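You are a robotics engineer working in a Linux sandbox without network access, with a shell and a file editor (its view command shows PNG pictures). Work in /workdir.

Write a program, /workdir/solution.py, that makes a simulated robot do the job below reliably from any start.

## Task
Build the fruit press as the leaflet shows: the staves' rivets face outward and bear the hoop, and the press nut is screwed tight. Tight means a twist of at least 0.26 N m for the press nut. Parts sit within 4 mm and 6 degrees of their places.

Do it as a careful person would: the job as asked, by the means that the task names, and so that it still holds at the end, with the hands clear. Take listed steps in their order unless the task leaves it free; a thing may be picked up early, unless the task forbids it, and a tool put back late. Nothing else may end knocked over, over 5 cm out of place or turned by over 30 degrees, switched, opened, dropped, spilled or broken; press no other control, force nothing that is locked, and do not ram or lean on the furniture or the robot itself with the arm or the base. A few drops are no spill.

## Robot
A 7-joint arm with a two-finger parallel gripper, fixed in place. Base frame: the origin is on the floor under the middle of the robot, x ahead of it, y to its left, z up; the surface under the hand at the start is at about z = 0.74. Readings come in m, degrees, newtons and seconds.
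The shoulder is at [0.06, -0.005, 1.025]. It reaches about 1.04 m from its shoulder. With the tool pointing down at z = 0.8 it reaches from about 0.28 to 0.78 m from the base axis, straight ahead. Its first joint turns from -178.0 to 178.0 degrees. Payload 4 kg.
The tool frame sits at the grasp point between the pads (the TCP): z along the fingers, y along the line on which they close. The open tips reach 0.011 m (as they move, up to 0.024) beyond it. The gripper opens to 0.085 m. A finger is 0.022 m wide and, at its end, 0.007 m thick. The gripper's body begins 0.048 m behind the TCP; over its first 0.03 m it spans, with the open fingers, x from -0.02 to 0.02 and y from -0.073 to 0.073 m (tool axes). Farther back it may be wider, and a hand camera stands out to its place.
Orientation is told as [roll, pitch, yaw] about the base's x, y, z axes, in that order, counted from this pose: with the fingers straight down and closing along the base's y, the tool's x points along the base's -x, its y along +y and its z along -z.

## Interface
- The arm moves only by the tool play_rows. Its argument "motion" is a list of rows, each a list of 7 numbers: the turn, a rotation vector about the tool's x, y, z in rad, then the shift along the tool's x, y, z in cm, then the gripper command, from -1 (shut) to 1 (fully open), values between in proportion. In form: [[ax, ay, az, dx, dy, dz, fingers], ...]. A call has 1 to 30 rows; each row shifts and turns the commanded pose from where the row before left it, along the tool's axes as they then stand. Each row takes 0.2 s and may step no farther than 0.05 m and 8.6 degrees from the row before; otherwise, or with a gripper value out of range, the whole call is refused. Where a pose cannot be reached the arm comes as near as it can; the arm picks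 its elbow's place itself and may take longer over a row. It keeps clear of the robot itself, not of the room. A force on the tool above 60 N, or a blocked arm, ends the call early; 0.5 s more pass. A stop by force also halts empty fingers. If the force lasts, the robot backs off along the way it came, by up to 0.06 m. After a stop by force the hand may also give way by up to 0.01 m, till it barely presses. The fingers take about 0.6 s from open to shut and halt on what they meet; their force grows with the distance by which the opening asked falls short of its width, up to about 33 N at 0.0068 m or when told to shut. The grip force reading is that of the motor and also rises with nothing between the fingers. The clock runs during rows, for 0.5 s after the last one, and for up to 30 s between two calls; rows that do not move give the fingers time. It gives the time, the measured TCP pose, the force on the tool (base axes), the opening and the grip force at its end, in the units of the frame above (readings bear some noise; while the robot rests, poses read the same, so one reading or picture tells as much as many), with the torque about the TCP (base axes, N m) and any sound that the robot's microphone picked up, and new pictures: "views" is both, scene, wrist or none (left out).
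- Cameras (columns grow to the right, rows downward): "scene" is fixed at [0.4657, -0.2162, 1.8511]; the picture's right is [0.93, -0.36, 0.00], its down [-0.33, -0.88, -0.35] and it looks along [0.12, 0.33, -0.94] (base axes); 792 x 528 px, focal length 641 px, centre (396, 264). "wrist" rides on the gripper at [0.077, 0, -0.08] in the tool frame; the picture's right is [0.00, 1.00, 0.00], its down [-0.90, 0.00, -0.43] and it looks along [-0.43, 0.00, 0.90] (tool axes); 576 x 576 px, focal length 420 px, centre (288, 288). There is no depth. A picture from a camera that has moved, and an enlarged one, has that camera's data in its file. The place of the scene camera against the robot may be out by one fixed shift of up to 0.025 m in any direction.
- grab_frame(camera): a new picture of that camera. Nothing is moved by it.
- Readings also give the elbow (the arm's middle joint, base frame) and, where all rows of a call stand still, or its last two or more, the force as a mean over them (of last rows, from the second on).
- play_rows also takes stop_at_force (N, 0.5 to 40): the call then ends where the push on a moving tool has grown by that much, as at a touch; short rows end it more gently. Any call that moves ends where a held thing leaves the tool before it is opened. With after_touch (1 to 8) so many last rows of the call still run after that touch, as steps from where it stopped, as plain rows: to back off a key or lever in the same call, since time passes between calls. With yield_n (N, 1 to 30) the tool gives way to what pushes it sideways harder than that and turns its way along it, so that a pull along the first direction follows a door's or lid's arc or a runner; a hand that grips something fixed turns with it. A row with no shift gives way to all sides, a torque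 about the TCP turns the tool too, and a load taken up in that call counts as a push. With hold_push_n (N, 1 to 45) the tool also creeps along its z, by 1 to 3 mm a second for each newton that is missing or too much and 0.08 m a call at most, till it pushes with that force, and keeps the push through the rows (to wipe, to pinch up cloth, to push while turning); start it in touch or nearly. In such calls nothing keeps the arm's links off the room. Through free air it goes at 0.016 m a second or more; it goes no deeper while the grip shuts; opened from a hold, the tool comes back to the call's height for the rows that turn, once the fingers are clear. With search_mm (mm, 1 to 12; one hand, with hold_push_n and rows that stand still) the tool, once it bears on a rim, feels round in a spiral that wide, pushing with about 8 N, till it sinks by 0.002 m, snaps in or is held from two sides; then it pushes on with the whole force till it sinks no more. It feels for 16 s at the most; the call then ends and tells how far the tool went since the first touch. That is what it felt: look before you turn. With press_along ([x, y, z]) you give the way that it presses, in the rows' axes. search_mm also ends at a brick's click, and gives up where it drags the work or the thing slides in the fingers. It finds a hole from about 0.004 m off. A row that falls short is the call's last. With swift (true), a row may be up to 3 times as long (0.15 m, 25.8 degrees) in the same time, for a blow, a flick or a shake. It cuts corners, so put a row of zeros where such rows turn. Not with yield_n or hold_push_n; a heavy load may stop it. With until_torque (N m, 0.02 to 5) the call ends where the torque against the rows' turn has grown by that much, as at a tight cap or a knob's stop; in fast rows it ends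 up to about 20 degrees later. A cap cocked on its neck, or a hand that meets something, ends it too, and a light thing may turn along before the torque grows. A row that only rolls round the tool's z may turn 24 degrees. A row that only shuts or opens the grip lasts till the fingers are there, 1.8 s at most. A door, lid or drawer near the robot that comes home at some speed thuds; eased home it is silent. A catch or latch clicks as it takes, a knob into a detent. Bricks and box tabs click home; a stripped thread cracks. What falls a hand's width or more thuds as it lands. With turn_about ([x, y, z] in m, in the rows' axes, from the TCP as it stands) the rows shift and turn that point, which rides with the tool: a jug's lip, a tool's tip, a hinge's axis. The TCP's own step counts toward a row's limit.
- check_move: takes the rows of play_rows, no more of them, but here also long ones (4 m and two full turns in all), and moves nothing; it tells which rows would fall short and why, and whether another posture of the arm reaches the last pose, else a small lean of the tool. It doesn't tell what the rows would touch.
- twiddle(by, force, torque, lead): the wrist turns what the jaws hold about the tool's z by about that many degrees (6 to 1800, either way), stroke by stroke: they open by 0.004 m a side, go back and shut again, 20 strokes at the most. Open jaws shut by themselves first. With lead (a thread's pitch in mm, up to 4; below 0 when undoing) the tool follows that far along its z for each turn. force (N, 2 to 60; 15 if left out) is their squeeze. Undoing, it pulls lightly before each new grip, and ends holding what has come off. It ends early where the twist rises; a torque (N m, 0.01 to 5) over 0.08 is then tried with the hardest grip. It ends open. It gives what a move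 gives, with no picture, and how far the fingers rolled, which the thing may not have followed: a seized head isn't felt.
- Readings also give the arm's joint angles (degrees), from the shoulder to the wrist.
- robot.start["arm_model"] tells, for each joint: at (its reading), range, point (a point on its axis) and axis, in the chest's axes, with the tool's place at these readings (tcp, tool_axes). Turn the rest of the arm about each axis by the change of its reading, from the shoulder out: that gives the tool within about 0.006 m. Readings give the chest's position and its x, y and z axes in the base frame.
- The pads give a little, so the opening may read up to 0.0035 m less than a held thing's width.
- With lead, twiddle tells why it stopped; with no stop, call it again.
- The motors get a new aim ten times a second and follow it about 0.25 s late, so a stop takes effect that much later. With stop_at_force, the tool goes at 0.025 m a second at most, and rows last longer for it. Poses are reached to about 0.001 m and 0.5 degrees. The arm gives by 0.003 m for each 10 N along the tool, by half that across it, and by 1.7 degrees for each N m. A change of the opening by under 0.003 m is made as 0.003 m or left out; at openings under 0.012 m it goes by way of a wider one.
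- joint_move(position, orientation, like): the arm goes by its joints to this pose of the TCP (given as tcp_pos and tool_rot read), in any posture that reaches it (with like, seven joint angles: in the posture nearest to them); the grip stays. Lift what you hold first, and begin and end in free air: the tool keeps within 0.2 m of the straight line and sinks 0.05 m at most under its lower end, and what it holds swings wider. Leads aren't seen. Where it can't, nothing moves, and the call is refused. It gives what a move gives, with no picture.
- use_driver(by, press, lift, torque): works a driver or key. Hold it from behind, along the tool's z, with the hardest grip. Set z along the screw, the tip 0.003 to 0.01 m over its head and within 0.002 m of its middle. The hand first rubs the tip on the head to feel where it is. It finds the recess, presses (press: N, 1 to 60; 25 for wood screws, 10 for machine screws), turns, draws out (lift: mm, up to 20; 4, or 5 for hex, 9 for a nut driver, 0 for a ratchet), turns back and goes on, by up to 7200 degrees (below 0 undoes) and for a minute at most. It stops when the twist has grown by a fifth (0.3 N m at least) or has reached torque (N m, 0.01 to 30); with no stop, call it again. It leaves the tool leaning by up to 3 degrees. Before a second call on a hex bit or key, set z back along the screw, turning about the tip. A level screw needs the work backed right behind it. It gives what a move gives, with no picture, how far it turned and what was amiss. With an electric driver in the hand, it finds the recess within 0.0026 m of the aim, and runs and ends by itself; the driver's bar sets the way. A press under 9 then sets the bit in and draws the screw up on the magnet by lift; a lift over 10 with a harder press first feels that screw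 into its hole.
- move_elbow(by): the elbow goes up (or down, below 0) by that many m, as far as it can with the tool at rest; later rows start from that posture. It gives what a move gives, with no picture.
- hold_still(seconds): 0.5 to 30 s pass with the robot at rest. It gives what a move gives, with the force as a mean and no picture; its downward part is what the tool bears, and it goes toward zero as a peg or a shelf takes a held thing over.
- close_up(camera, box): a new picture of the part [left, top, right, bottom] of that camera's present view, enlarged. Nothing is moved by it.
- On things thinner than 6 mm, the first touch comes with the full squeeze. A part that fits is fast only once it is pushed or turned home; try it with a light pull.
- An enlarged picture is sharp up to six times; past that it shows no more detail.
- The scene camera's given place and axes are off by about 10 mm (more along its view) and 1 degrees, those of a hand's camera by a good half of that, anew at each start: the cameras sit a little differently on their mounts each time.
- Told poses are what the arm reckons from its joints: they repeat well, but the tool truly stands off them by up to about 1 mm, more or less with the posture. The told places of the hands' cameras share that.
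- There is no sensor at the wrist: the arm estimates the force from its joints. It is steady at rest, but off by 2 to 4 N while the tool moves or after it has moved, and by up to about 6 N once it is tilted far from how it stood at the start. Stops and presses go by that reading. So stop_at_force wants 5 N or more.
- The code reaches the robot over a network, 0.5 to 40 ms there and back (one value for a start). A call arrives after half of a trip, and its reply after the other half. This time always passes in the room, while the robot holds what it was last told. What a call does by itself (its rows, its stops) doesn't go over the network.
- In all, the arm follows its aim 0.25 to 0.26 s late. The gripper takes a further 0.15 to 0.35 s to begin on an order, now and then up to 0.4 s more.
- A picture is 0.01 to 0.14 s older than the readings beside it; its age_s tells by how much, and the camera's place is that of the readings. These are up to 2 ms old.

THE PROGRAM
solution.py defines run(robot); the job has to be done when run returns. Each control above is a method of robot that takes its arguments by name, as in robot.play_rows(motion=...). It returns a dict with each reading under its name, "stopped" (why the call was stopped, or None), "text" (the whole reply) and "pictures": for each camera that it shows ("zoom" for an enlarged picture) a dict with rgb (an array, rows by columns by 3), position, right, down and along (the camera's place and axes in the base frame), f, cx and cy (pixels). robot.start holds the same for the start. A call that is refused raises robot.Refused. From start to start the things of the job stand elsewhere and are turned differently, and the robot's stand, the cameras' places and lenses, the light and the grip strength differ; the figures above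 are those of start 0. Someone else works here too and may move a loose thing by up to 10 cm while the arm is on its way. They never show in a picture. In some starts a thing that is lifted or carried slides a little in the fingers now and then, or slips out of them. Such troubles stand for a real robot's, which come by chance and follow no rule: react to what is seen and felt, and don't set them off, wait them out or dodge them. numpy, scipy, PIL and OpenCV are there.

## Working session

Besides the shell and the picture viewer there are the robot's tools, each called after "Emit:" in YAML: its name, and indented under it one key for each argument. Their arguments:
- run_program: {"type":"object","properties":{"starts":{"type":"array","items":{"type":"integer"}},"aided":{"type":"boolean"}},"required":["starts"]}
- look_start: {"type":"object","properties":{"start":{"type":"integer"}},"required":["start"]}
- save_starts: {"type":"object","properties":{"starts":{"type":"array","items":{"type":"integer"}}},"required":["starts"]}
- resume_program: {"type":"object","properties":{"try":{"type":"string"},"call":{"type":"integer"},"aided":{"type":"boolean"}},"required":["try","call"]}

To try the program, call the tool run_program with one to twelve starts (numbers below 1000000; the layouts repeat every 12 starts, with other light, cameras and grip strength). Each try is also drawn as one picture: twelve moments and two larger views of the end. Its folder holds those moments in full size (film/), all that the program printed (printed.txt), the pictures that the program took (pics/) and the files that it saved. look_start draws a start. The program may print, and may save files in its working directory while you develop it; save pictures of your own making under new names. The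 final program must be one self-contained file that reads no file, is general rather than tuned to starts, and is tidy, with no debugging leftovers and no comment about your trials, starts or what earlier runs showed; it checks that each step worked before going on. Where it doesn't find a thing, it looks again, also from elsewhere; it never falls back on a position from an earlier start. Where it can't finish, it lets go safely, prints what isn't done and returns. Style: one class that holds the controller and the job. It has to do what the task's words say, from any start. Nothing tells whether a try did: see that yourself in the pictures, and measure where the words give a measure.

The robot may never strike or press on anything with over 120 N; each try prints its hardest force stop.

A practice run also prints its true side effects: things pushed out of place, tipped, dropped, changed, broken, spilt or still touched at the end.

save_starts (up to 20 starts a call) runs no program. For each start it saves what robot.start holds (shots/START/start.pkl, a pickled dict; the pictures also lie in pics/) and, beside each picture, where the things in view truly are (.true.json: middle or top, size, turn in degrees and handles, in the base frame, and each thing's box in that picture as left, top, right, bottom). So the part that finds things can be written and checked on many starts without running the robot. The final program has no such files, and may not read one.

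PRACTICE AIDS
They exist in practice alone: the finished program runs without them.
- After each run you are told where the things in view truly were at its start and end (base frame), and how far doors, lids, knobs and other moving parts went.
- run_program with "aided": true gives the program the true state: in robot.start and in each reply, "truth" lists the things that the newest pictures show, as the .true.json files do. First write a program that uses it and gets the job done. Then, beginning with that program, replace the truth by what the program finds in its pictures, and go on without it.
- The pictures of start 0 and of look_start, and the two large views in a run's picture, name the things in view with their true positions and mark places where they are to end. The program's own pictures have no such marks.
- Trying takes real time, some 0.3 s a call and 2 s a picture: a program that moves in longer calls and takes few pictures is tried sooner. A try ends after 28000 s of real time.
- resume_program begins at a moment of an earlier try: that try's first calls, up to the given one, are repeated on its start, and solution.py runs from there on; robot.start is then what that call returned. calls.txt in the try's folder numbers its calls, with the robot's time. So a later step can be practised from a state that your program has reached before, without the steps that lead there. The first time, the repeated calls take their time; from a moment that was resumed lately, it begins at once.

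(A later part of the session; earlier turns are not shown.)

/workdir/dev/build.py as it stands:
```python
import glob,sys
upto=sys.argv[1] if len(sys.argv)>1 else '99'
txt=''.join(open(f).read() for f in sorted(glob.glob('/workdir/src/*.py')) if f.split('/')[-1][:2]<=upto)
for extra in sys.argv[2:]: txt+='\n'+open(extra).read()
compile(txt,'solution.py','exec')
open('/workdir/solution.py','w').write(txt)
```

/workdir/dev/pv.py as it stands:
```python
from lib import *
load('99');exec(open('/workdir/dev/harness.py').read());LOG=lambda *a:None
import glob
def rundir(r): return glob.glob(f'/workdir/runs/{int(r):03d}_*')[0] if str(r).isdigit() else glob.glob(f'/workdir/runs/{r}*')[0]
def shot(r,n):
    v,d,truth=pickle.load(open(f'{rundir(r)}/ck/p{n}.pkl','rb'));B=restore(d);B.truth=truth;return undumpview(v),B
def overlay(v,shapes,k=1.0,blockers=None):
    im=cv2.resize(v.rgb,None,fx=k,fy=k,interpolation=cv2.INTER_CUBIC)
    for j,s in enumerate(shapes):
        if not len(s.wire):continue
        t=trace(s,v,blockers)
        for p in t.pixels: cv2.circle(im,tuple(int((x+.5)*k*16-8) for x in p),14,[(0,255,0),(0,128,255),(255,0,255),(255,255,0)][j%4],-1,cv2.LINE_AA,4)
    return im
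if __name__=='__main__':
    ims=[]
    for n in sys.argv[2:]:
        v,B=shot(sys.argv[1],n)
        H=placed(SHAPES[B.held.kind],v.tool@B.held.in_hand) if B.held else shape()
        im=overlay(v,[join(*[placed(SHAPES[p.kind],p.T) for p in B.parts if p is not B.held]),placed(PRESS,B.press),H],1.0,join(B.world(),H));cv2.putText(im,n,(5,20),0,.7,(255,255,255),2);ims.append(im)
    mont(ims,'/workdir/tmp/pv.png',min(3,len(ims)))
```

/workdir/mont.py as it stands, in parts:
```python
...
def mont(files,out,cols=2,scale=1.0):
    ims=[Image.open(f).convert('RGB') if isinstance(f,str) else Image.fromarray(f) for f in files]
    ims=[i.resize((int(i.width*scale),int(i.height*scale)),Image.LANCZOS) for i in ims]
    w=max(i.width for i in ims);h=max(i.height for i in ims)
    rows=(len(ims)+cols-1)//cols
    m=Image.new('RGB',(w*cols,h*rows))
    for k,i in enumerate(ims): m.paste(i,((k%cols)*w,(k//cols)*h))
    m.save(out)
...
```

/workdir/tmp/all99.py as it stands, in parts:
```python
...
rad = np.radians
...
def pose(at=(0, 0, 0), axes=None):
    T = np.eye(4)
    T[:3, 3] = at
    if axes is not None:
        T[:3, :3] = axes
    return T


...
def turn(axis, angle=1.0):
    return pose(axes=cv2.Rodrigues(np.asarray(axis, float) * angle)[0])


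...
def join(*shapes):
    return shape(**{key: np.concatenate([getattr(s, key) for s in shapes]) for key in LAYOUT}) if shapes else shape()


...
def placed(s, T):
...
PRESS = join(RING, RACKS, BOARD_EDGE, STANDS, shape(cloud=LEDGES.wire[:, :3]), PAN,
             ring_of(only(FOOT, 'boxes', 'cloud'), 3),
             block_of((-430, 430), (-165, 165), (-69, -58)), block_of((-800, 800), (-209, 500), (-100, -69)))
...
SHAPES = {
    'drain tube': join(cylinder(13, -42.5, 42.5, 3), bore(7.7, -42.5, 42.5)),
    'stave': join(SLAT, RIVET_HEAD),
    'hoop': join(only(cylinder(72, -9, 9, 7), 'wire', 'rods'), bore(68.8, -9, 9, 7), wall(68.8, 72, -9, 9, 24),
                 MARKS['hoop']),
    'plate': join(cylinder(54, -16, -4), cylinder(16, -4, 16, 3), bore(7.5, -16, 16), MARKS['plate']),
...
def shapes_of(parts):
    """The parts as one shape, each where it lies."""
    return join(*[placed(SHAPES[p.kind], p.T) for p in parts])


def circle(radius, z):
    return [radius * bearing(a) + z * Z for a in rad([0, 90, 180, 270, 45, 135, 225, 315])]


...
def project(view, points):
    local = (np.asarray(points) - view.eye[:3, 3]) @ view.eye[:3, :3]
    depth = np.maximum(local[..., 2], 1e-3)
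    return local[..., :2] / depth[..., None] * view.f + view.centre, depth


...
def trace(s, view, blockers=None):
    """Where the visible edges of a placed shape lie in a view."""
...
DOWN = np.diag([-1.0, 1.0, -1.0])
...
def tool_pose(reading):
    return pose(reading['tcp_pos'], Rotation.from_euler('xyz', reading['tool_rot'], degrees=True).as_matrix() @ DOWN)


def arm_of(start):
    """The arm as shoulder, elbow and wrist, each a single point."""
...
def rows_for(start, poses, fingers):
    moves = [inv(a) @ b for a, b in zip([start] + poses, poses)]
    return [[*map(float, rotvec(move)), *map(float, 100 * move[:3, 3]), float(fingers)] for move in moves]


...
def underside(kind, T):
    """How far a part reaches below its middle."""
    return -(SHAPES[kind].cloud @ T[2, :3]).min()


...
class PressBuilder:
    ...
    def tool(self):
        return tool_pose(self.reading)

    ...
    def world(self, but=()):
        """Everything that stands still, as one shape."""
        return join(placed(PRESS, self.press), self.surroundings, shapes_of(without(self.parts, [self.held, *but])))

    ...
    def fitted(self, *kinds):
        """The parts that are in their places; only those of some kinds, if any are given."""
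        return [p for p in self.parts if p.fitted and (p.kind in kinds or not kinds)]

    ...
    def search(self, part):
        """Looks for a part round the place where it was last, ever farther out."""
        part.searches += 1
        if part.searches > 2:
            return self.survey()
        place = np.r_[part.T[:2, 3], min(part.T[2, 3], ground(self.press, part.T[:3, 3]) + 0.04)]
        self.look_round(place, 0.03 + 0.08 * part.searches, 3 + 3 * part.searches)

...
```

```bash
cd /workdir && cat src/34_find.py; grep -n "def unexplored" -A22 src/*.py; grep -n "def backdrop" -A32 src/*.py; cat dev/t_arm.py | head -40
```

```text
# ---------------------------------------------------------------- finding things

TABLE_GUESS = 0.74


def red_places(view, z):
    """Middles of the red patches in a view, taken to be at the height z, the largest first."""
    red, green, _ = np.moveaxis(view.light, 2, 0)
    mask = cv2.morphologyEx((red - green > 0.62).astype(np.uint8), cv2.MORPH_CLOSE, np.ones((9, 9), np.uint8))
    _, _, stats, middles = cv2.connectedComponentsWithStats(mask)
    places = [on_level(view, middles[i], z) for i in np.argsort(-stats[:, 4]) if i and stats[i, 4] > 100]
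    return [p for p in places if 0.35 < np.hypot(p[0], p[1]) < 0.85][:3]


def unexplored(press):
    """A lid over all that may stand about before it has been looked at: high beyond the board, low over it."""
    away = heading(press[:3, 3])
    spots = np.array([(x, y) for x in steps(0.45, 0.015) for y in steps(0.7, 0.015)])
    height = np.where(spots[:, 0] > 0.2, 0.3, 0.13) + TABLE
    return shape(cloud=apply(pose(press[:3, 3]) @ turn(Z, away), np.c_[spots, height]))

src/34_find.py:16:def unexplored(press):
src/34_find.py-17-    """A lid over all that may stand about before it has been looked at: high beyond the board, low over it."""
src/34_find.py-18-    away = heading(press[:3, 3])
src/34_find.py-19-    spots = np.array([(x, y) for x in steps(0.45, 0.015) for y in steps(0.7, 0.015)])
src/34_find.py-20-    height = np.where(spots[:, 0] > 0.2, 0.3, 0.13) + TABLE
src/34_find.py-21-    return shape(cloud=apply(pose(press[:3, 3]) @ turn(Z, away), np.c_[spots, height]))
src/34_find.py-22-
src/36_parts.py:382:def backdrop(views, press):
src/36_parts.py-383-    """Walls round whatever large thing stands on the table behind the board, such as the leaflet."""
src/36_parts.py-384-    grid = np.meshgrid(steps(0.8, 0.01), 0.33 + steps(0.15, 0.01), [TABLE], indexing='ij')
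src/36_parts.py-385-    spots, square = apply(press, np.stack(grid, -1)[:, :, 0]), np.ones((3, 3), np.uint8)
src/36_parts.py-386-    margin = {'borderType': cv2.BORDER_CONSTANT, 'borderValue': 0}
src/36_parts.py-387-    bare = likeness('pale wood', views, spots.reshape(-1, 1, 3)).reshape(spots.shape[:2]) > 0.4
src/36_parts.py-388-    taken = cv2.morphologyEx((~bare).astype(np.uint8), cv2.MORPH_CLOSE, square)
src/36_parts.py-389-    taken = cv2.dilate(cv2.morphologyEx(taken, cv2.MORPH_OPEN, np.ones((11, 9), np.uint8), **margin), square)
src/36_parts.py-390-    walls, roof = spots[taken > cv2.erode(taken, square, **margin)], spots[::2, ::2][taken[::2, ::2] > 0] + 0.3 * Z
src/36_parts.py-391-    return shape(cloud=np.concatenate([walls + z * Z for z in np.arange(0.005, 0.31, 0.015)] + [roof]))
import time,pickle
def run(robot):
    arm=arm_of(robot.start); S=Record(r=robot.start,g=1.0); log=[]
    def now(): return tool_pose(S.r)
    def swivel():
        sw=rad(np.arange(-90,91.)); q=postures(arm,now(),sw); e=np.array([forward(arm,a)[1] for a in q]); i=np.argmin(np.linalg.norm(e-S.r['elbow'],axis=1)); return np.degrees(sw[i]),q[i]
    def play(poses,**k):
        for i in range(0,len(poses),30):
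            t=time.time();c=S.r['clock']
            S.r=robot.play_rows(motion=rows_for(now() if i==0 else poses[i-1],poses[i:i+30],S.g),**k)
            if S.r['stopped']: print('STOP',S.r['stopped'])
        d=inv(poses[-1])@now()
        print('  rows',len(poses),'sim',round(S.r['clock']-c,1),'real',round(time.time()-t,1),'err',np.round(d[:3,3]*1000,1),np.round(np.degrees(rotvec(d)),1),'q',S.r['joint angles'],'sw',round(swivel()[0]),'F',S.r['wrist_force'])
    def go(T):
        q0=swivel()[1]; q1,st=posture(arm,T)
        if q1 is None: print('unreachable'); return
        print('want',np.round(np.degrees(q1)),round(st,2))
        ps=[now()]
        for s in np.linspace(0,1,200)[1:]:
            P=forward(arm,q0+(q1-q0)*s)[0]; d,a=apart(ps[-1],P)
            if d>.042 or a>rad(7.3) or s==1: ps.append(P)
        t=time.time();c=robot.check_move(motion=rows_for(now(),ps[1:31],S.g));print('  check',c['text'][:150],round(time.time()-t,2))
        play(ps[1:])
    def tp(p,tilt,taz,yaw): return pose(p,(turn(bearing(rad(taz-90)),rad(tilt))@turn(Z,rad(yaw)))[:3,:3]@DOWN)
    print(S.r['joint angles'],swivel()[0],np.degrees(swivel()[1]).round())
    go(tp((.45,0,1.1),0,0,150))
    for i in range(3): play([now()])
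    T=tp((.45,0,1.1),0,0,150)
    for i in range(3): play([T])
    for a in [((.6,.1,1.05),0,0,90),((.65,-.1,1.05),45,0,180),((.55,.1,1.05),55,10,190),((.5,.1,1.05),45,90,270),((.45,.1,1.08),35,180,30),((.5,.1,1.05),45,-90,90),((.5,0,1.1),0,0,8),((.5,0,1.1),0,0,-8),((.85,0,1.05),35,0,180),((.35,.2,1.1),0,0,180)]: go(tp(*a))
    sc=robot.start['pictures']['scene'];sv=make_view(sc,pose(sc['position'],np.c_[sc['right'],sc['down'],sc['along']]))
    p=np.array([.68,.05,1.12]);d=unit(sc['position']-p)
    def snap(n,c,size):
        u,v=project(sv,apply(now(),c))[0];r=robot.close_up(camera='scene',box=[int(u-size*1.5),int(v-size),int(u+size*1.5),int(v+size)])
        log.append(dict(name=n,pic=r['pictures']['zoom'],T=now(),w=S.r['width']))
        log.append(dict(name=n+'w',pic=robot.grab_frame(camera='wrist')['pictures']['wrist'],T=now(),w=S.r['width']))
    T=frame(p,np.cross(np.cross(d,X),d),d);go(T)
    for g in (1,.5,0,-.3,-.6,-.8,-1):
        S.g=g;play([T]);print(g,S.r['width'],S.r['finger_force']);snap(f'g{g}',(0,0,-.05),70)
    S.g=1;go(T@turn(Z,np.pi/2));snap('side',(0.02,0,-.1),100)
```

View /workdir/runs/026_start44/film.png

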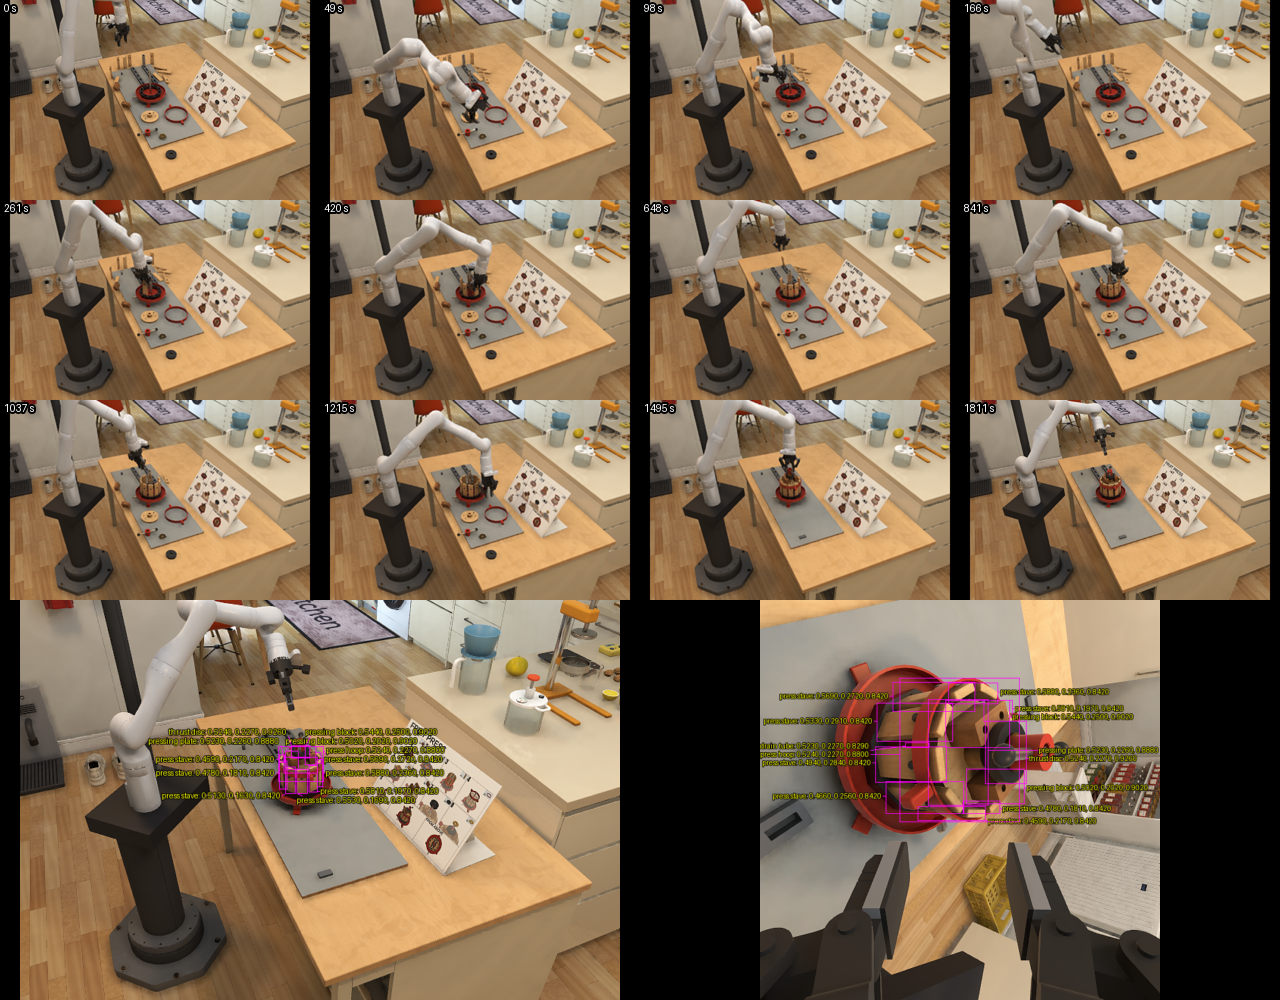

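```bash
cd /workdir && cat > tmp/t_body.py <<'EOF'
import re
def run(robot):
    arm=arm_of(robot.start);now=tool_pose(robot.start);out=[]
    print(robot.start['joint angles'])
    def tp(r,az,z,tilt): return turn(Z,rad(az))@pose((r,0,z))@turn(Y,rad(-tilt))@turn(Z,np.pi)@pose(axes=DOWN)
    first=True
    for tilt in (0,35):
      for z in (0.85,1.0,1.15,1.3):
        row=[]
        for r in (0.26,0.3,0.35,0.4,0.5,0.6):
            azs=list(range(40,150,4))
            poses=[tp(0.45,20,z,tilt),tp(r,20,z,tilt)]+[tp(r,a,z,tilt) for a in azs]
            try: t=robot.check_move(motion=rows_for(now,poses,1.0))['text']
            except Exception as e: t='REF '+str(e)
            if first: print(t);first=False
            m=re.search(r'row (\d+)',t)
            why='body' if 'body' in t else 'other'
            row.append(f"r{r}:"+((f"{([0,20]+azs)[int(m[1])-1]}{why}") if m else 'ok'))
            out.append(t[:300])
        print(tilt,z,row)
    open('texts.txt','w').write('\n---\n'.join(out))
EOF
python3 dev/build.py 99 tmp/t_body.py
```

```text
(no output)
```

Emit:
run_program:
  starts: [44]
  aided: true

```text
start 44: the program ran to its end; ended at 1 s after 48 calls; force stops 0; side effects: none; picture: runs/027_start44/film.png
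truly, at the start (base frame, m): press stave middle [0.486, 0.576, 0.746], turned 92.0 degrees; press stave middle [0.347, 0.656, 0.795], turned 7.0 degrees; press stave middle [0.197, 0.564, 0.795], turned 75.0 degrees; press stave middle [0.219, 0.3, 0.755], turned -166.0 degrees; press stave middle [0.473, 0.471, 0.757], turned -125.0 degrees; press stave middle [0.133, 0.496, 0.795], turned 101.0 degrees; press stave middle [0.177, 0.514, 0.795], turned -109.0 degrees; press stave middle [0.145, 0.352, 0.795], turned -51.0 degrees; press stave middle [0.534, 0.485, 0.753], turned -147.0 degrees; press stave middle [0.433, 0.613, 0.748], turned 85.0 degrees; pressing block middle [0.254, 0.241, 0.767], turned -79.0 degrees; pressing block middle [0.415, 0.079, 0.765], turned 175.0 degrees; drain tube middle [0.284, 0.633, 0.782], turned 164.0 degrees; press hoop middle [0.745, 0.115, 0.76], turned -45.0 degrees; pressing plate middle [0.601, 0.035, 0.767], turned -45.0 degrees; thrust disc middle [0.826, -0.192, 0.746], turned 51.0 degrees
truly, at the end (base frame, m): press stave middle [0.486, 0.576, 0.746], turned 92.0 degrees; press stave middle [0.347, 0.656, 0.795], turned 7.0 degrees; press stave middle [0.197, 0.564, 0.795], turned 75.0 degrees; press stave middle [0.219, 0.3, 0.755], turned -166.0 degrees; press stave middle [0.473, 0.471, 0.757], turned -125.0 degrees; press stave middle [0.133, 0.496, 0.795], turned 101.0 degrees; press stave middle [0.177, 0.514, 0.795], turned -109.0 degrees; press stave middle [0.145, 0.352, 0.795], turned -51.0 degrees; press stave middle [0.534, 0.485, 0.753], turned -147.0 degrees; press stave middle [0.433, 0.613, 0.748], turned 85.0 degrees; pressing block middle [0.254, 0.241, 0.767], turned -79.0 degrees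; pressing block middle [0.415, 0.079, 0.765], turned 175.0 degrees; drain tube middle [0.284, 0.633, 0.782], turned 164.0 degrees; press hoop middle [0.745, 0.115, 0.76], turned -45.0 degrees; pressing plate middle [0.601, 0.035, 0.767], turned -45.0 degrees; thrust disc middle [0.826, -0.192, 0.746], turned 51.0 degrees
[60.5, 16.4, -2.6, 87.4, 0.8, 76.1, 116.9]
would fall short: row 19, 20, 21, 22, 23, 24, 25, 26, 27, 28, 29, 30 (row 19: the arm would meet the robot's body; short by 0.018 m and 4.0 degrees; another posture of the arm reaches the last pose)
0 0.85 ['r0.26:104body', 'r0.3:ok', 'r0.35:ok', 'r0.4:148body', 'r0.5:140body', 'r0.6:128body']
0 1.0 ['r0.26:100body', 'r0.3:116body', 'r0.35:ok', 'r0.4:ok', 'r0.5:136body', 'r0.6:124body']
0 1.15 ['r0.26:84body', 'r0.3:84body', 'r0.35:104body', 'r0.4:144body', 'r0.5:128body', 'r0.6:80other']
0 1.3 ['r0.26:0other', 'r0.3:0other', 'r0.35:0other', 'r0.4:0other', 'r0.5:0other', 'r0.6:0other']
35 0.85 ['r0.26:20other', 'r0.3:20other', 'r0.35:20other', 'r0.4:20other', 'r0.5:ok', 'r0.6:144body']
35 1.0 ['r0.26:20other', 'r0.3:88body', 'r0.35:84body', 'r0.4:92body', 'r0.5:ok', 'r0.6:144body']
35 1.15 ['r0.26:88body', 'r0.3:88body', 'r0.35:84body', 'r0.4:92body', 'r0.5:ok', 'r0.6:144body']
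35 1.3 ['r0.26:44body', 'r0.3:56body', 'r0.35:68body', 'r0.4:76body', 'r0.5:88body', 'r0.6:128body']
```

```bash
cd /workdir && for s in 40 45 46 48 59; do echo == $s; grep -n -E "MOVE|TROUBLE|SEARCH|NOMOVE|stock|REFUGE|confirm" runs/026_start$s/log.txt | cut -c1-190 | grep -B3 -A3 TROUBLE; done
```

```text
== 40
503:  p480 confirm stave credit 0.64 [0.0, -0.0, 0.2] [0.1, -0.0, -0.0] [ 5.  0.  0. -5.]
505:MOVE stave>flat firm c2.5 w30 g7 l15/0 sure True to [300.0, -60.0, -50.5] from [-159.3, -70.3, -49.4]
507:  p483 confirm stave credit 0.50 [0.1, 0.3, 0.0] [-0.0, 0.0, -0.4] [ 5.  0.  0. -5.]
515:TROUBLE 490 RuntimeError('the fingers did not close on the stave as they should')
517:SEARCH stave 0 [-159.3, -70.3, -49.8]
524:  stock s508 6 views; new [('stave', 0.87, [-158, -65, -53], 1, 0)] lacking {}
526:MOVE stave>flat firm c1.7 w30 g7 l0/4 sure False to [300.0, -60.0, -46.1] from [-187.8, -151.9, -53.3]
== 45
664:  p630 confirm stave credit 0.52 [0.2, 0.2, 0.0] [0.2, -0.2, 0.1] [ 2.3 -5.  -5.  -0.7]
666:MOVE stave>flat firm c3.5 w30 g4 l10/11 sure False to [-200.0, -80.0, -46.1] from [-364.3, 47.8, -50.0]
668:  p633 confirm stave credit 0.31 [0.0, 0.0, 0.0] [0.0, 0.0, 0.0] [ 0. -5. -5.  0.]
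669:TROUBLE 633 RuntimeError('the stave is not where it was')
671:SEARCH stave 0 [-364.3, 47.8, -50.0]
678:  stock s651 6 views; new [('stave', 0.8, [-363, 47, -50], 0, 0)] lacking {}
680:MOVE stave>flat firm c3.4 w30 g4 l10/11 sure False to [-200.0, -80.0, -46.1] from [-363.1, 47.3, -50.0]
== 46
674:  p620 confirm stave credit 0.66 [0.0, -0.1, 0.1] [-0.2, -0.3, 0.0] [ 2.5 -5.  -5.  -0. ]
676:MOVE stave>press firm c1.7 w9 g7 l15/15 sure True to [-58.5, -19.0, 33.0] from [-217.4, 4.8, -3.0]
678:  p623 confirm stave credit 0.60 [-0.1, 0.0, -0.1] [0.1, 0.4, 0.0] [ 2.5 -5.  -5.  -0.2]
811:TROUBLE 706 RuntimeError('the stave does not go in')
813:REFUGE rack [-385.0, 5.0, -3.0]
816:TROUBLE 709 RuntimeError('the stave has slid too far in the fingers')
818:REFUGE flat [-240.0, -80.0, 0.1]
830:SEARCH stave 0 [-240.0, -80.0, -2.9]
838:  stock s734 6 views; new [('stave', 0.77, [-252, -86, -3], 1, 0)] lacking {}
== 48
91:  p130 confirm stave credit 0.61 [-0.1, -0.1, 0.2] [0.0, 0.1, 0.3] [ 2.6 -5.  -5.  -2.9]
93:MOVE stave>rack firm c3.9 w30 g7 l43/60 sure False to [-385.0, 95.0, -3.0] from [-171.3, 83.8, -36.4]
96:  p134 confirm stave credit 0.24 [0.0, 0.0, 0.0] [0.0, 0.0, 0.0] [ 0. -5. -5.  0.]
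97:TROUBLE 134 RuntimeError('the stave is not where it was')
99:SEARCH stave 0 [-171.3, 83.8, -36.4]
107:  stock s152 6 views; new [('stave', 0.77, [-142, 74, -38], 0, 0)] lacking {}
109:MOVE stave>rack firm c2.8 w30 g7 l26/60 sure False to [-385.0, 95.0, -3.0] from [-92.8, 151.8, -48.9]
--
540:MOVE stave>flat firm c1.9 w30 g7 l29/34 sure False to [-520.0, -20.0, -57.1] from [-144.2, -159.7, -50.7]
542:  p522 confirm stave credit 0.70 [-0.3, -0.2, -0.0] [-0.1, 0.0, -0.1] [ 0. -5. -5.  0.]
560:  p539 confirm stave credit 0.46 [0.0, 0.0, 0.0] [0.0, 0.0, 0.0] [ 0. -5. -5.  0.]
561:TROUBLE 539 RuntimeError('the stave is not where it was')
563:SEARCH stave 0 [-520.0, -20.0, -60.1]
571:  stock s557 6 views; new [('stave', 0.66, [-520, -21, -61], 0, 0)] lacking {}
573:MOVE stave>rack firm c3.1 w30 g7 l25/60 sure False to [-385.0, 95.0, -3.0] from [-520.3, -20.5, -60.5]
--
733:MOVE stave>flat firm c2.0 w30 g7 l1/4 sure False to [-520.0, -20.0, -57.1] from [-360.9, 162.2, -53.6]
735:  p695 confirm stave credit 0.71 [-2.0, 1.1, -0.1] [0.0, -0.1, -0.2] [ 0. -5. -5.  0.]
753:  p712 confirm stave credit 0.54 [0.0, 0.0, 0.0] [0.0, 0.0, 0.0] [ 0. -5. -5.  0.]
754:TROUBLE 712 RuntimeError('the stave is not where it was')
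756:SEARCH stave 0 [-520.0, -20.0, -60.1]
763:  stock s730 6 views; new [('stave', 0.66, [-519, -19, -61], 0, 0)] lacking {}
765:MOVE stave>rack firm c3.1 w30 g7 l25/60 sure False to [-385.0, 95.0, -3.0] from [-519.4, -19.0, -60.6]
== 59
654:  p611 confirm stave credit 0.60 [0.0, 0.0, -0.0] [0.0, -0.0, 0.1] [ 3.1 -5.  -5.  -1.8]
656:MOVE stave>flat firm c1.7 w30 g7 l11/19 sure False to [-260.0, -80.0, -46.1] from [-60.0, 172.5, -55.3]
659:  p615 confirm stave credit 0.60 [-0.0, -0.0, 0.1] [0.0, 0.0, -0.1] [ 0. -5. -5.  0.]
666:TROUBLE 621 RuntimeError('the stave has slipped out of the fingers')
668:SEARCH stave 0 [-59.6, 173.9, 20.7]
675:  stock s639 6 views; new [('stave', 0.73, [-58, 171, -55], 0, 0)] lacking {}
677:MOVE stave>flat firm c1.7 w30 g7 l11/19 sure False to [-260.0, -80.0, -46.1] from [-58.4, 171.0, -54.9]
--
978:  p916 confirm plate credit 0.85 [-0.0, -0.2, 0.3] [0.1, 0.0, 0.7] 
980:MOVE block>press firm c0.8 w54 g7 l14/15 sure True to [1.7, -31.9, 93.0] from [-426.3, -125.3, -40.0]
982:  p919 confirm block credit 0.81 [0.0, -0.1, 0.0] [0.2, 0.2, -0.1] 
990:TROUBLE 926 RuntimeError('the block has slipped out of the fingers')
992:SEARCH block 0 [-250.4, -11.7, 166.3]
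999:  stock s944 6 views; new [('block', 0.79, [-344, -46, -47], 1, 0)] lacking {}
1001:MOVE block>flat firm c2.2 w54 g7 l30/60 sure True to [220.0, -0.0, -37.0] from [-344.3, -45.8, -47.0]
--
1053:MOVE block>flat firm c1.6 w54 g7 l45/45 sure True to [220.0, -20.0, -37.0] from [-288.3, -191.5, -58.1]
1055:  p992 confirm block credit 0.84 [0.2, -0.2, 0.0] [0.1, 0.0, 0.0] 
1073:  p1009 confirm block credit 0.47 [0.0, 0.0, 0.0] [0.0, 0.0, 0.0] 
1074:TROUBLE 1009 RuntimeError('the block is not where it was')
1076:SEARCH block 0 [220.0, -20.0, -40.0]
1084:  stock s1027 6 views; new [('block', 0.84, [223, -21, -40], 1, 0)] lacking {}
1086:MOVE block>press firm c0.9 w54 g7 l0/0 sure True to [-1.6, 32.0, 93.0] from [223.4, -20.8, -40.0]
--
1180:  p1106 confirm washer credit 0.72 [0.0, 0.0, -0.0] [-0.2, 0.1, 0.5] 
1182:MOVE press nut>press firm c0.8 w32 g7 l14/15 sure True to [0.0, 0.0, 152.7] from [404.7, 25.3, -43.3]
1184:  p1109 confirm press nut credit 0.78 [-0.3, -0.2, 0.1] [0.0, -0.2, -0.1] 
1192:TROUBLE 1116 RuntimeError('the press nut has slipped out of the fingers')
1194:SEARCH press nut 0 [211.2, 71.4, 156.0]
1201:  stock s1134 6 views; new [('press', 0.74, [214, 75, -42], 1, 0)] lacking {}
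1203:MOVE press nut>press firm c3.8 w10 g7 l30/60 sure True to [0.0, 0.0, 152.7] from [214.2, 75.3, -42.5]
```

```bash
cd /workdir && sed -n 676,845p runs/026_start46/log.txt | grep -v "^   #" | cut -c1-170; sed -n 690,720p runs/026_start46/log.txt | cut -c1-150
```

```text
MOVE stave>press firm c1.7 w9 g7 l15/15 sure True to [-58.5, -19.0, 33.0] from [-217.4, 4.8, -3.0]
  p623 confirm stave credit 0.60 [-0.1, 0.0, -0.1] [0.1, 0.4, 0.0] [ 2.5 -5.  -5.  -0.2]
  p632 hold credit 0.76 [0.0, 1.1, -0.0] [1.5, -0.1, -0.4]
  bring 44.0 -> [0.1, 0.1, 0.0] [-0.4, 0.3, 43.1]
  bring 29.0 -> [0.1, 0.2, 0.0] [-0.6, 0.3, 29.3]
  p636 hold credit 0.77 [0.1, 0.3, 0.0] [0.7, -0.1, -0.5]
  p636 sight [0.1, -0.2, -0.0]
  bring 26.5 -> [0.3, -0.2, 0.0] [0.9, -0.2, 26.0]
  bring 24.0 -> [-0.4, 0.0, -0.0] [-0.5, -0.9, 24.5]
  bring 13.0 -> [-0.4, 0.2, -0.0] [-0.1, -0.9, 22.8]
  bring 29.0 -> [0.2, -0.1, 0.0] [-0.2, 1.2, 29.0]
  p642 hold credit 0.84 [0.1, 0.5, 0.0] [0.5, -0.1, -0.2]
  p642 sight [0.4, -0.2, 0.0]
  bring 26.5 -> [-0.1, -0.2, 0.1] [-0.1, -0.5, 26.9]
  bring 24.0 -> [-0.1, -0.2, 0.1] [-0.2, 0.7, 24.5]
  bring 13.0 -> [0.1, -0.1, -0.2] [0.7, 0.1, 23.0]
  bring 29.0 -> [-0.0, 0.3, -0.2] [-1.3, 0.3, 28.5]
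  p648 hold credit 0.78 [0.2, -0.6, 0.0] [-0.6, -0.3, -0.2]
  p648 sight [0.1, -0.3, -0.0]
  bring 26.5 -> [0.3, -0.1, 0.1] [0.8, 0.8, 26.5]
  bring 24.0 -> [-0.1, 0.2, 0.1] [-1.0, -0.5, 23.6]
  bring 13.0 -> [-0.1, 0.1, 0.1] [0.6, -0.9, 22.8]
  bring 29.0 -> [-0.1, 0.2, 0.1] [-1.1, 0.5, 28.9]
  p654 hold credit 0.69 [0.1, -0.4, -0.0] [-0.7, -0.2, -0.1]
  p654 sight [-0.0, -0.4, 0.0]
  bring 26.5 -> [0.2, -0.4, -0.1] [0.4, 0.5, 26.8]
  bring 24.0 -> [-0.0, 0.1, -0.0] [-0.0, 0.1, 23.8]
  bring 13.0 -> [0.0, -0.3, -0.0] [0.7, -0.5, 22.8]
  bring 29.0 -> [-0.2, 0.3, -0.0] [-1.0, 0.2, 28.7]
  p660 hold credit 0.73 [0.1, -0.0, -0.0] [0.1, -0.1, -0.3]
  p660 sight [-0.0, -0.2, -0.0]
  bring 26.5 -> [-0.1, 0.3, 0.1] [0.5, -1.1, 26.5]
  bring 24.0 -> [0.0, -0.1, -0.3] [-0.1, 1.0, 24.3]
  bring 13.0 -> [0.0, -0.1, 0.2] [0.2, 1.0, 22.8]
  bring 29.0 -> [0.2, 0.0, -0.3] [-0.5, 0.1, 28.6]
  p666 hold credit 0.67 [0.1, -0.2, -0.0] [-0.2, -0.2, -0.2]
  p666 sight [0.1, -0.4, 0.0]
  bring 26.5 -> [0.3, 0.2, 0.3] [-0.5, 0.5, 26.5]
  bring 24.0 -> [-0.2, 0.1, -0.1] [-0.4, -0.5, 24.2]
  bring 13.0 -> [-0.2, 0.0, -0.1] [1.1, -0.2, 22.5]
  bring 29.0 -> [-0.2, 0.0, -0.2] [-0.2, -0.4, 28.5]
  p672 hold credit 0.75 [-0.0, -0.9, 0.0] [-1.2, 0.0, -0.0]
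  p672 sight [0.4, -0.3, -0.0]
  bring 26.5 -> [0.2, -0.2, 0.1] [-0.2, -0.1, 26.8]
  bring 24.0 -> [0.1, -0.1, 0.2] [0.1, 0.1, 24.1]
  bring 13.0 -> [0.1, -0.3, 0.2] [1.3, 0.2, 22.6]
  bring 29.0 -> [-0.0, 0.5, -0.3] [-1.4, -0.1, 28.4]
  p678 hold credit 0.64 [0.1, 0.3, -0.0] [0.4, -0.2, -0.2]
  p678 sight [0.1, -0.4, -0.0]
  bring 26.5 -> [-0.2, -0.2, 0.1] [0.8, 0.6, 26.3]
  bring 24.0 -> [0.2, 0.4, 0.1] [-1.1, -0.2, 24.0]
  bring 13.0 -> [0.4, -0.5, 0.1] [1.6, -0.5, 21.8]
  bring 29.0 -> [-0.0, 0.0, 0.1] [-0.7, 1.3, 29.1]
  p684 hold credit 0.48 [-0.0, 0.3, -0.0] [0.2, 0.0, -0.2]
  p684 sight [0.2, -0.4, 0.0]
  bring 26.5 -> [-0.2, 0.2, 0.0] [0.0, -0.4, 26.6]
  bring 24.0 -> [0.0, 0.1, -0.0] [-0.6, -0.4, 23.9]
  bring 13.0 -> [-0.1, 0.2, -0.0] [-0.4, -0.5, 23.9]
  bring 29.0 -> [-0.2, -0.3, 0.0] [-0.3, -0.4, 28.7]
  p690 hold credit 0.64 [0.1, -0.4, -0.0] [-0.5, -0.1, -0.0]
  p690 sight [0.4, -0.5, -0.0]
  bring 26.5 -> [-0.1, 0.3, 0.2] [-0.3, 0.6, 26.1]
  bring 24.0 -> [-0.0, -0.2, -0.4] [-0.1, -0.5, 24.2]
  bring 13.0 -> [-0.0, -0.2, -0.4] [0.4, -0.8, 23.7]
  bring 29.0 -> [0.3, 0.4, 0.2] [-1.2, 0.4, 28.7]
  p696 hold credit 0.55 [-0.1, 0.5, 0.0] [0.6, 0.2, -0.1]
  p696 sight [0.1, -0.2, -0.0]
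  bring 26.5 -> [-0.2, -0.3, 0.2] [0.4, 0.0, 26.7]
  bring 24.0 -> [0.1, 0.1, -0.1] [0.2, 0.3, 24.2]
  bring 13.0 -> [0.1, 0.1, -0.1] [0.5, 0.1, 24.1]
  bring 29.0 -> [0.1, 0.1, -0.1] [-0.3, -0.2, 29.2]
  p702 hold credit 0.65 [0.0, -0.7, 0.0] [-0.8, 0.0, -0.0]
  p702 sight [0.1, -0.4, 0.0]
  bring 26.5 -> [-0.2, 0.0, 0.1] [0.4, 0.1, 27.1]
  bring 24.0 -> [-0.3, 0.1, 0.1] [-1.0, -0.1, 23.5]
  bring 13.0 -> [0.6, -0.7, -0.3] [1.8, 1.0, 21.6]
  bring 0.0 -> [-0.4, 0.5, 0.2] [-1.0, -0.8, 0.3]
TROUBLE 706 RuntimeError('the stave does not go in')
CHECKPOINT 706  clock 1012.8 real 1395 cpu 123 rss 576 {'play': 1056, 'hold': 121, 'grab': 88, 'clos': 4}
REFUGE rack [-385.0, 5.0, -3.0]
  p709 hold credit 0.46 [-0.1, 0.0, 0.0] [0.1, 0.2, 0.0]
TROUBLE 709 RuntimeError('the stave has slid too far in the fingers')
CHECKPOINT 709  clock 1018.9 real 1405 cpu 125 rss 576 {'play': 1062, 'hold': 123, 'grab': 89, 'clos': 4}
REFUGE flat [-240.0, -80.0, 0.1]
  bring 30.0 -> [0.1, -0.1, -0.3] [-0.2, -0.2, 29.3]
  bring 6.0 -> [0.0, -0.1, 0.2] [0.1, 0.4, 5.8]
  bring -7.0 -> [-0.1, 0.4, 0.3] [1.1, 0.5, -1.3]
CHECKPOINT 716  clock 1033.0 real 1424 cpu 126 rss 576 {'play': 1081, 'hold': 123, 'grab': 89, 'clos': 4}
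SEARCH stave 0 [-240.0, -80.0, -2.9]
   hold Mz 0.48
  stock s734 6 views; new [('stave', 0.77, [-252, -86, -3], 1, 0)] lacking {}
CHECKPOINT 734  clock 1057.5 real 1448 cpu 131 rss 576 {'play': 1091, 'hold': 126, 'grab': 93, 'clos': 4}
MOVE stave>press firm c1.7 w9 g7 l15/15 sure True to [-36.1, 49.8, 33.0] from [-251.8, -86.4, -2.5]
  p737 confirm stave credit 0.59 [-0.0, -0.0, -0.0] [-0.0, 0.0, 0.0] [ 3.3 -5.  -4.1 -5. ]
  bring 29.0 -> [0.1, 0.2, 0.0] [-0.6, 0.3, 29.3]
  p636 hold credit 0.77 [0.1, 0.3, 0.0] [0.7, -0.1, -0.5]
  p636 sight [0.1, -0.2, -0.0]
   #637 r2 stop_a=6 t930.4 F[0.5, 0.1, 0.9] Mz0.27 w8.8 z0.9377  
  bring 26.5 -> [0.3, -0.2, 0.0] [0.9, -0.2, 26.0]
   #638 r2 stop_a=6 t931.4 F[-0.7, 0.2, 1.6] Mz0.27 w8.8 z0.9362  
  bring 24.0 -> [-0.4, 0.0, -0.0] [-0.5, -0.9, 24.5]
   #639 r12 stop_a=6 t933.4 F[-0.7, 0.5, 2.4] Mz0.22 w8.8 z0.9346 stopped in row 7: the force on the tool changed by as much as was aske 
  bring 13.0 -> [-0.4, 0.2, -0.0] [-0.1, -0.9, 22.8]
   #640 r2 stop_a=8 t934.3 F[-0.5, -0.5, 0.3] Mz0.19 w8.8 z0.9407  
  bring 29.0 -> [0.2, -0.1, 0.0] [-0.2, 1.2, 29.0]
  p642 hold credit 0.84 [0.1, 0.5, 0.0] [0.5, -0.1, -0.2]
  p642 sight [0.4, -0.2, 0.0]
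   #643 r2 stop_a=10 t936.4 F[-0.3, 0.0, 1.0] Mz0.14 w8.8 z0.9384  
  bring 26.5 -> [-0.1, -0.2, 0.1] [-0.1, -0.5, 26.9]
   #644 r2 stop_a=10 t937.3 F[-0.7, 0.6, 0.0] Mz0.09 w8.8 z0.936  
  bring 24.0 -> [-0.1, -0.2, 0.1] [-0.2, 0.7, 24.5]
   #645 r12 stop_a=10 t939.9 F[-1.7, 0.1, 0.4] Mz0.09 w8.8 z0.9345 stopped in row 10: the force on the tool changed by as much as was ask 
  bring 13.0 -> [0.1, -0.1, -0.2] [0.7, 0.1, 23.0]
   #646 r2 stop_a=8 t940.8 F[-1.0, -0.3, -0.5] Mz0.08 w8.8 z0.9401  
  bring 29.0 -> [-0.0, 0.3, -0.2] [-1.3, 0.3, 28.5]
  p648 hold credit 0.78 [0.2, -0.6, 0.0] [-0.6, -0.3, -0.2]
  p648 sight [0.1, -0.3, -0.0]
   #649 r2 stop_a=10 t942.9 F[-1.6, -1.0, -0.2] Mz0.12 w8.8 z0.9378  
  bring 26.5 -> [0.3, -0.1, 0.1] [0.8, 0.8, 26.5]
   #650 r2 stop_a=10 t944.0 F[-1.2, -1.1, -0.4] Mz0.28 w8.8 z0.9349  
  bring 24.0 -> [-0.1, 0.2, 0.1] [-1.0, -0.5, 23.6]
   #651 r11 stop_a=10 t946.4 F[-1.4, 0.1, 1.1] Mz0.24 w8.8 z0.9341 stopped in row 9: the force on the tool changed by as much as was aske 
  bring 13.0 -> [-0.1, 0.1, 0.1] [0.6, -0.9, 22.8]
   #652 r2 stop_a=8 t947.3 F[-1.4, -0.4, 0.4] Mz0.08 w8.8 z0.9402  
  bring 29.0 -> [-0.1, 0.2, 0.1] [-1.1, 0.5, 28.9]
```

```bash
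cd /workdir/dev && cat > z1.py <<'EOF'
from pv import *
# z1.py RUN n1,n2 : zoomed crop round the held part's foot, plain and with outlines
ims=[]
r=sys.argv[1]
for n in sys.argv[2].split(','):
    v,B=shot(r,n);T=v.tool@B.held.in_hand;H=placed(SHAPES[B.held.kind],T)
    foot=T[:3,3]-Z*underside(B.held.kind,T)*0.6;px,_=project(v,foot);k=3.0;size=560
    M=np.array([[k,0,size/2-k*px[0]],[0,k,size/2-k*px[1]]]);im=cv2.warpAffine(v.rgb,M,(size,size),flags=cv2.INTER_CUBIC);ims.append(im.copy())
    for j,s in enumerate([shapes_of(B.fitted()),placed(PRESS,B.press),H]):
        t=trace(s,v,join(B.world(),H))
        for p in t.pixels: cv2.circle(im,tuple(int(x*16) for x in M@np.r_[p,1]),18,[(0,255,0),(0,128,255),(255,0,255)][j],-1,cv2.LINE_AA,4)
    ims.append(im)
mont(ims,'/workdir/tmp/pv.png',4,0.85)
EOF
python3 z1.py 026_start46 636,642,660,684
```

```text
(no output)
```

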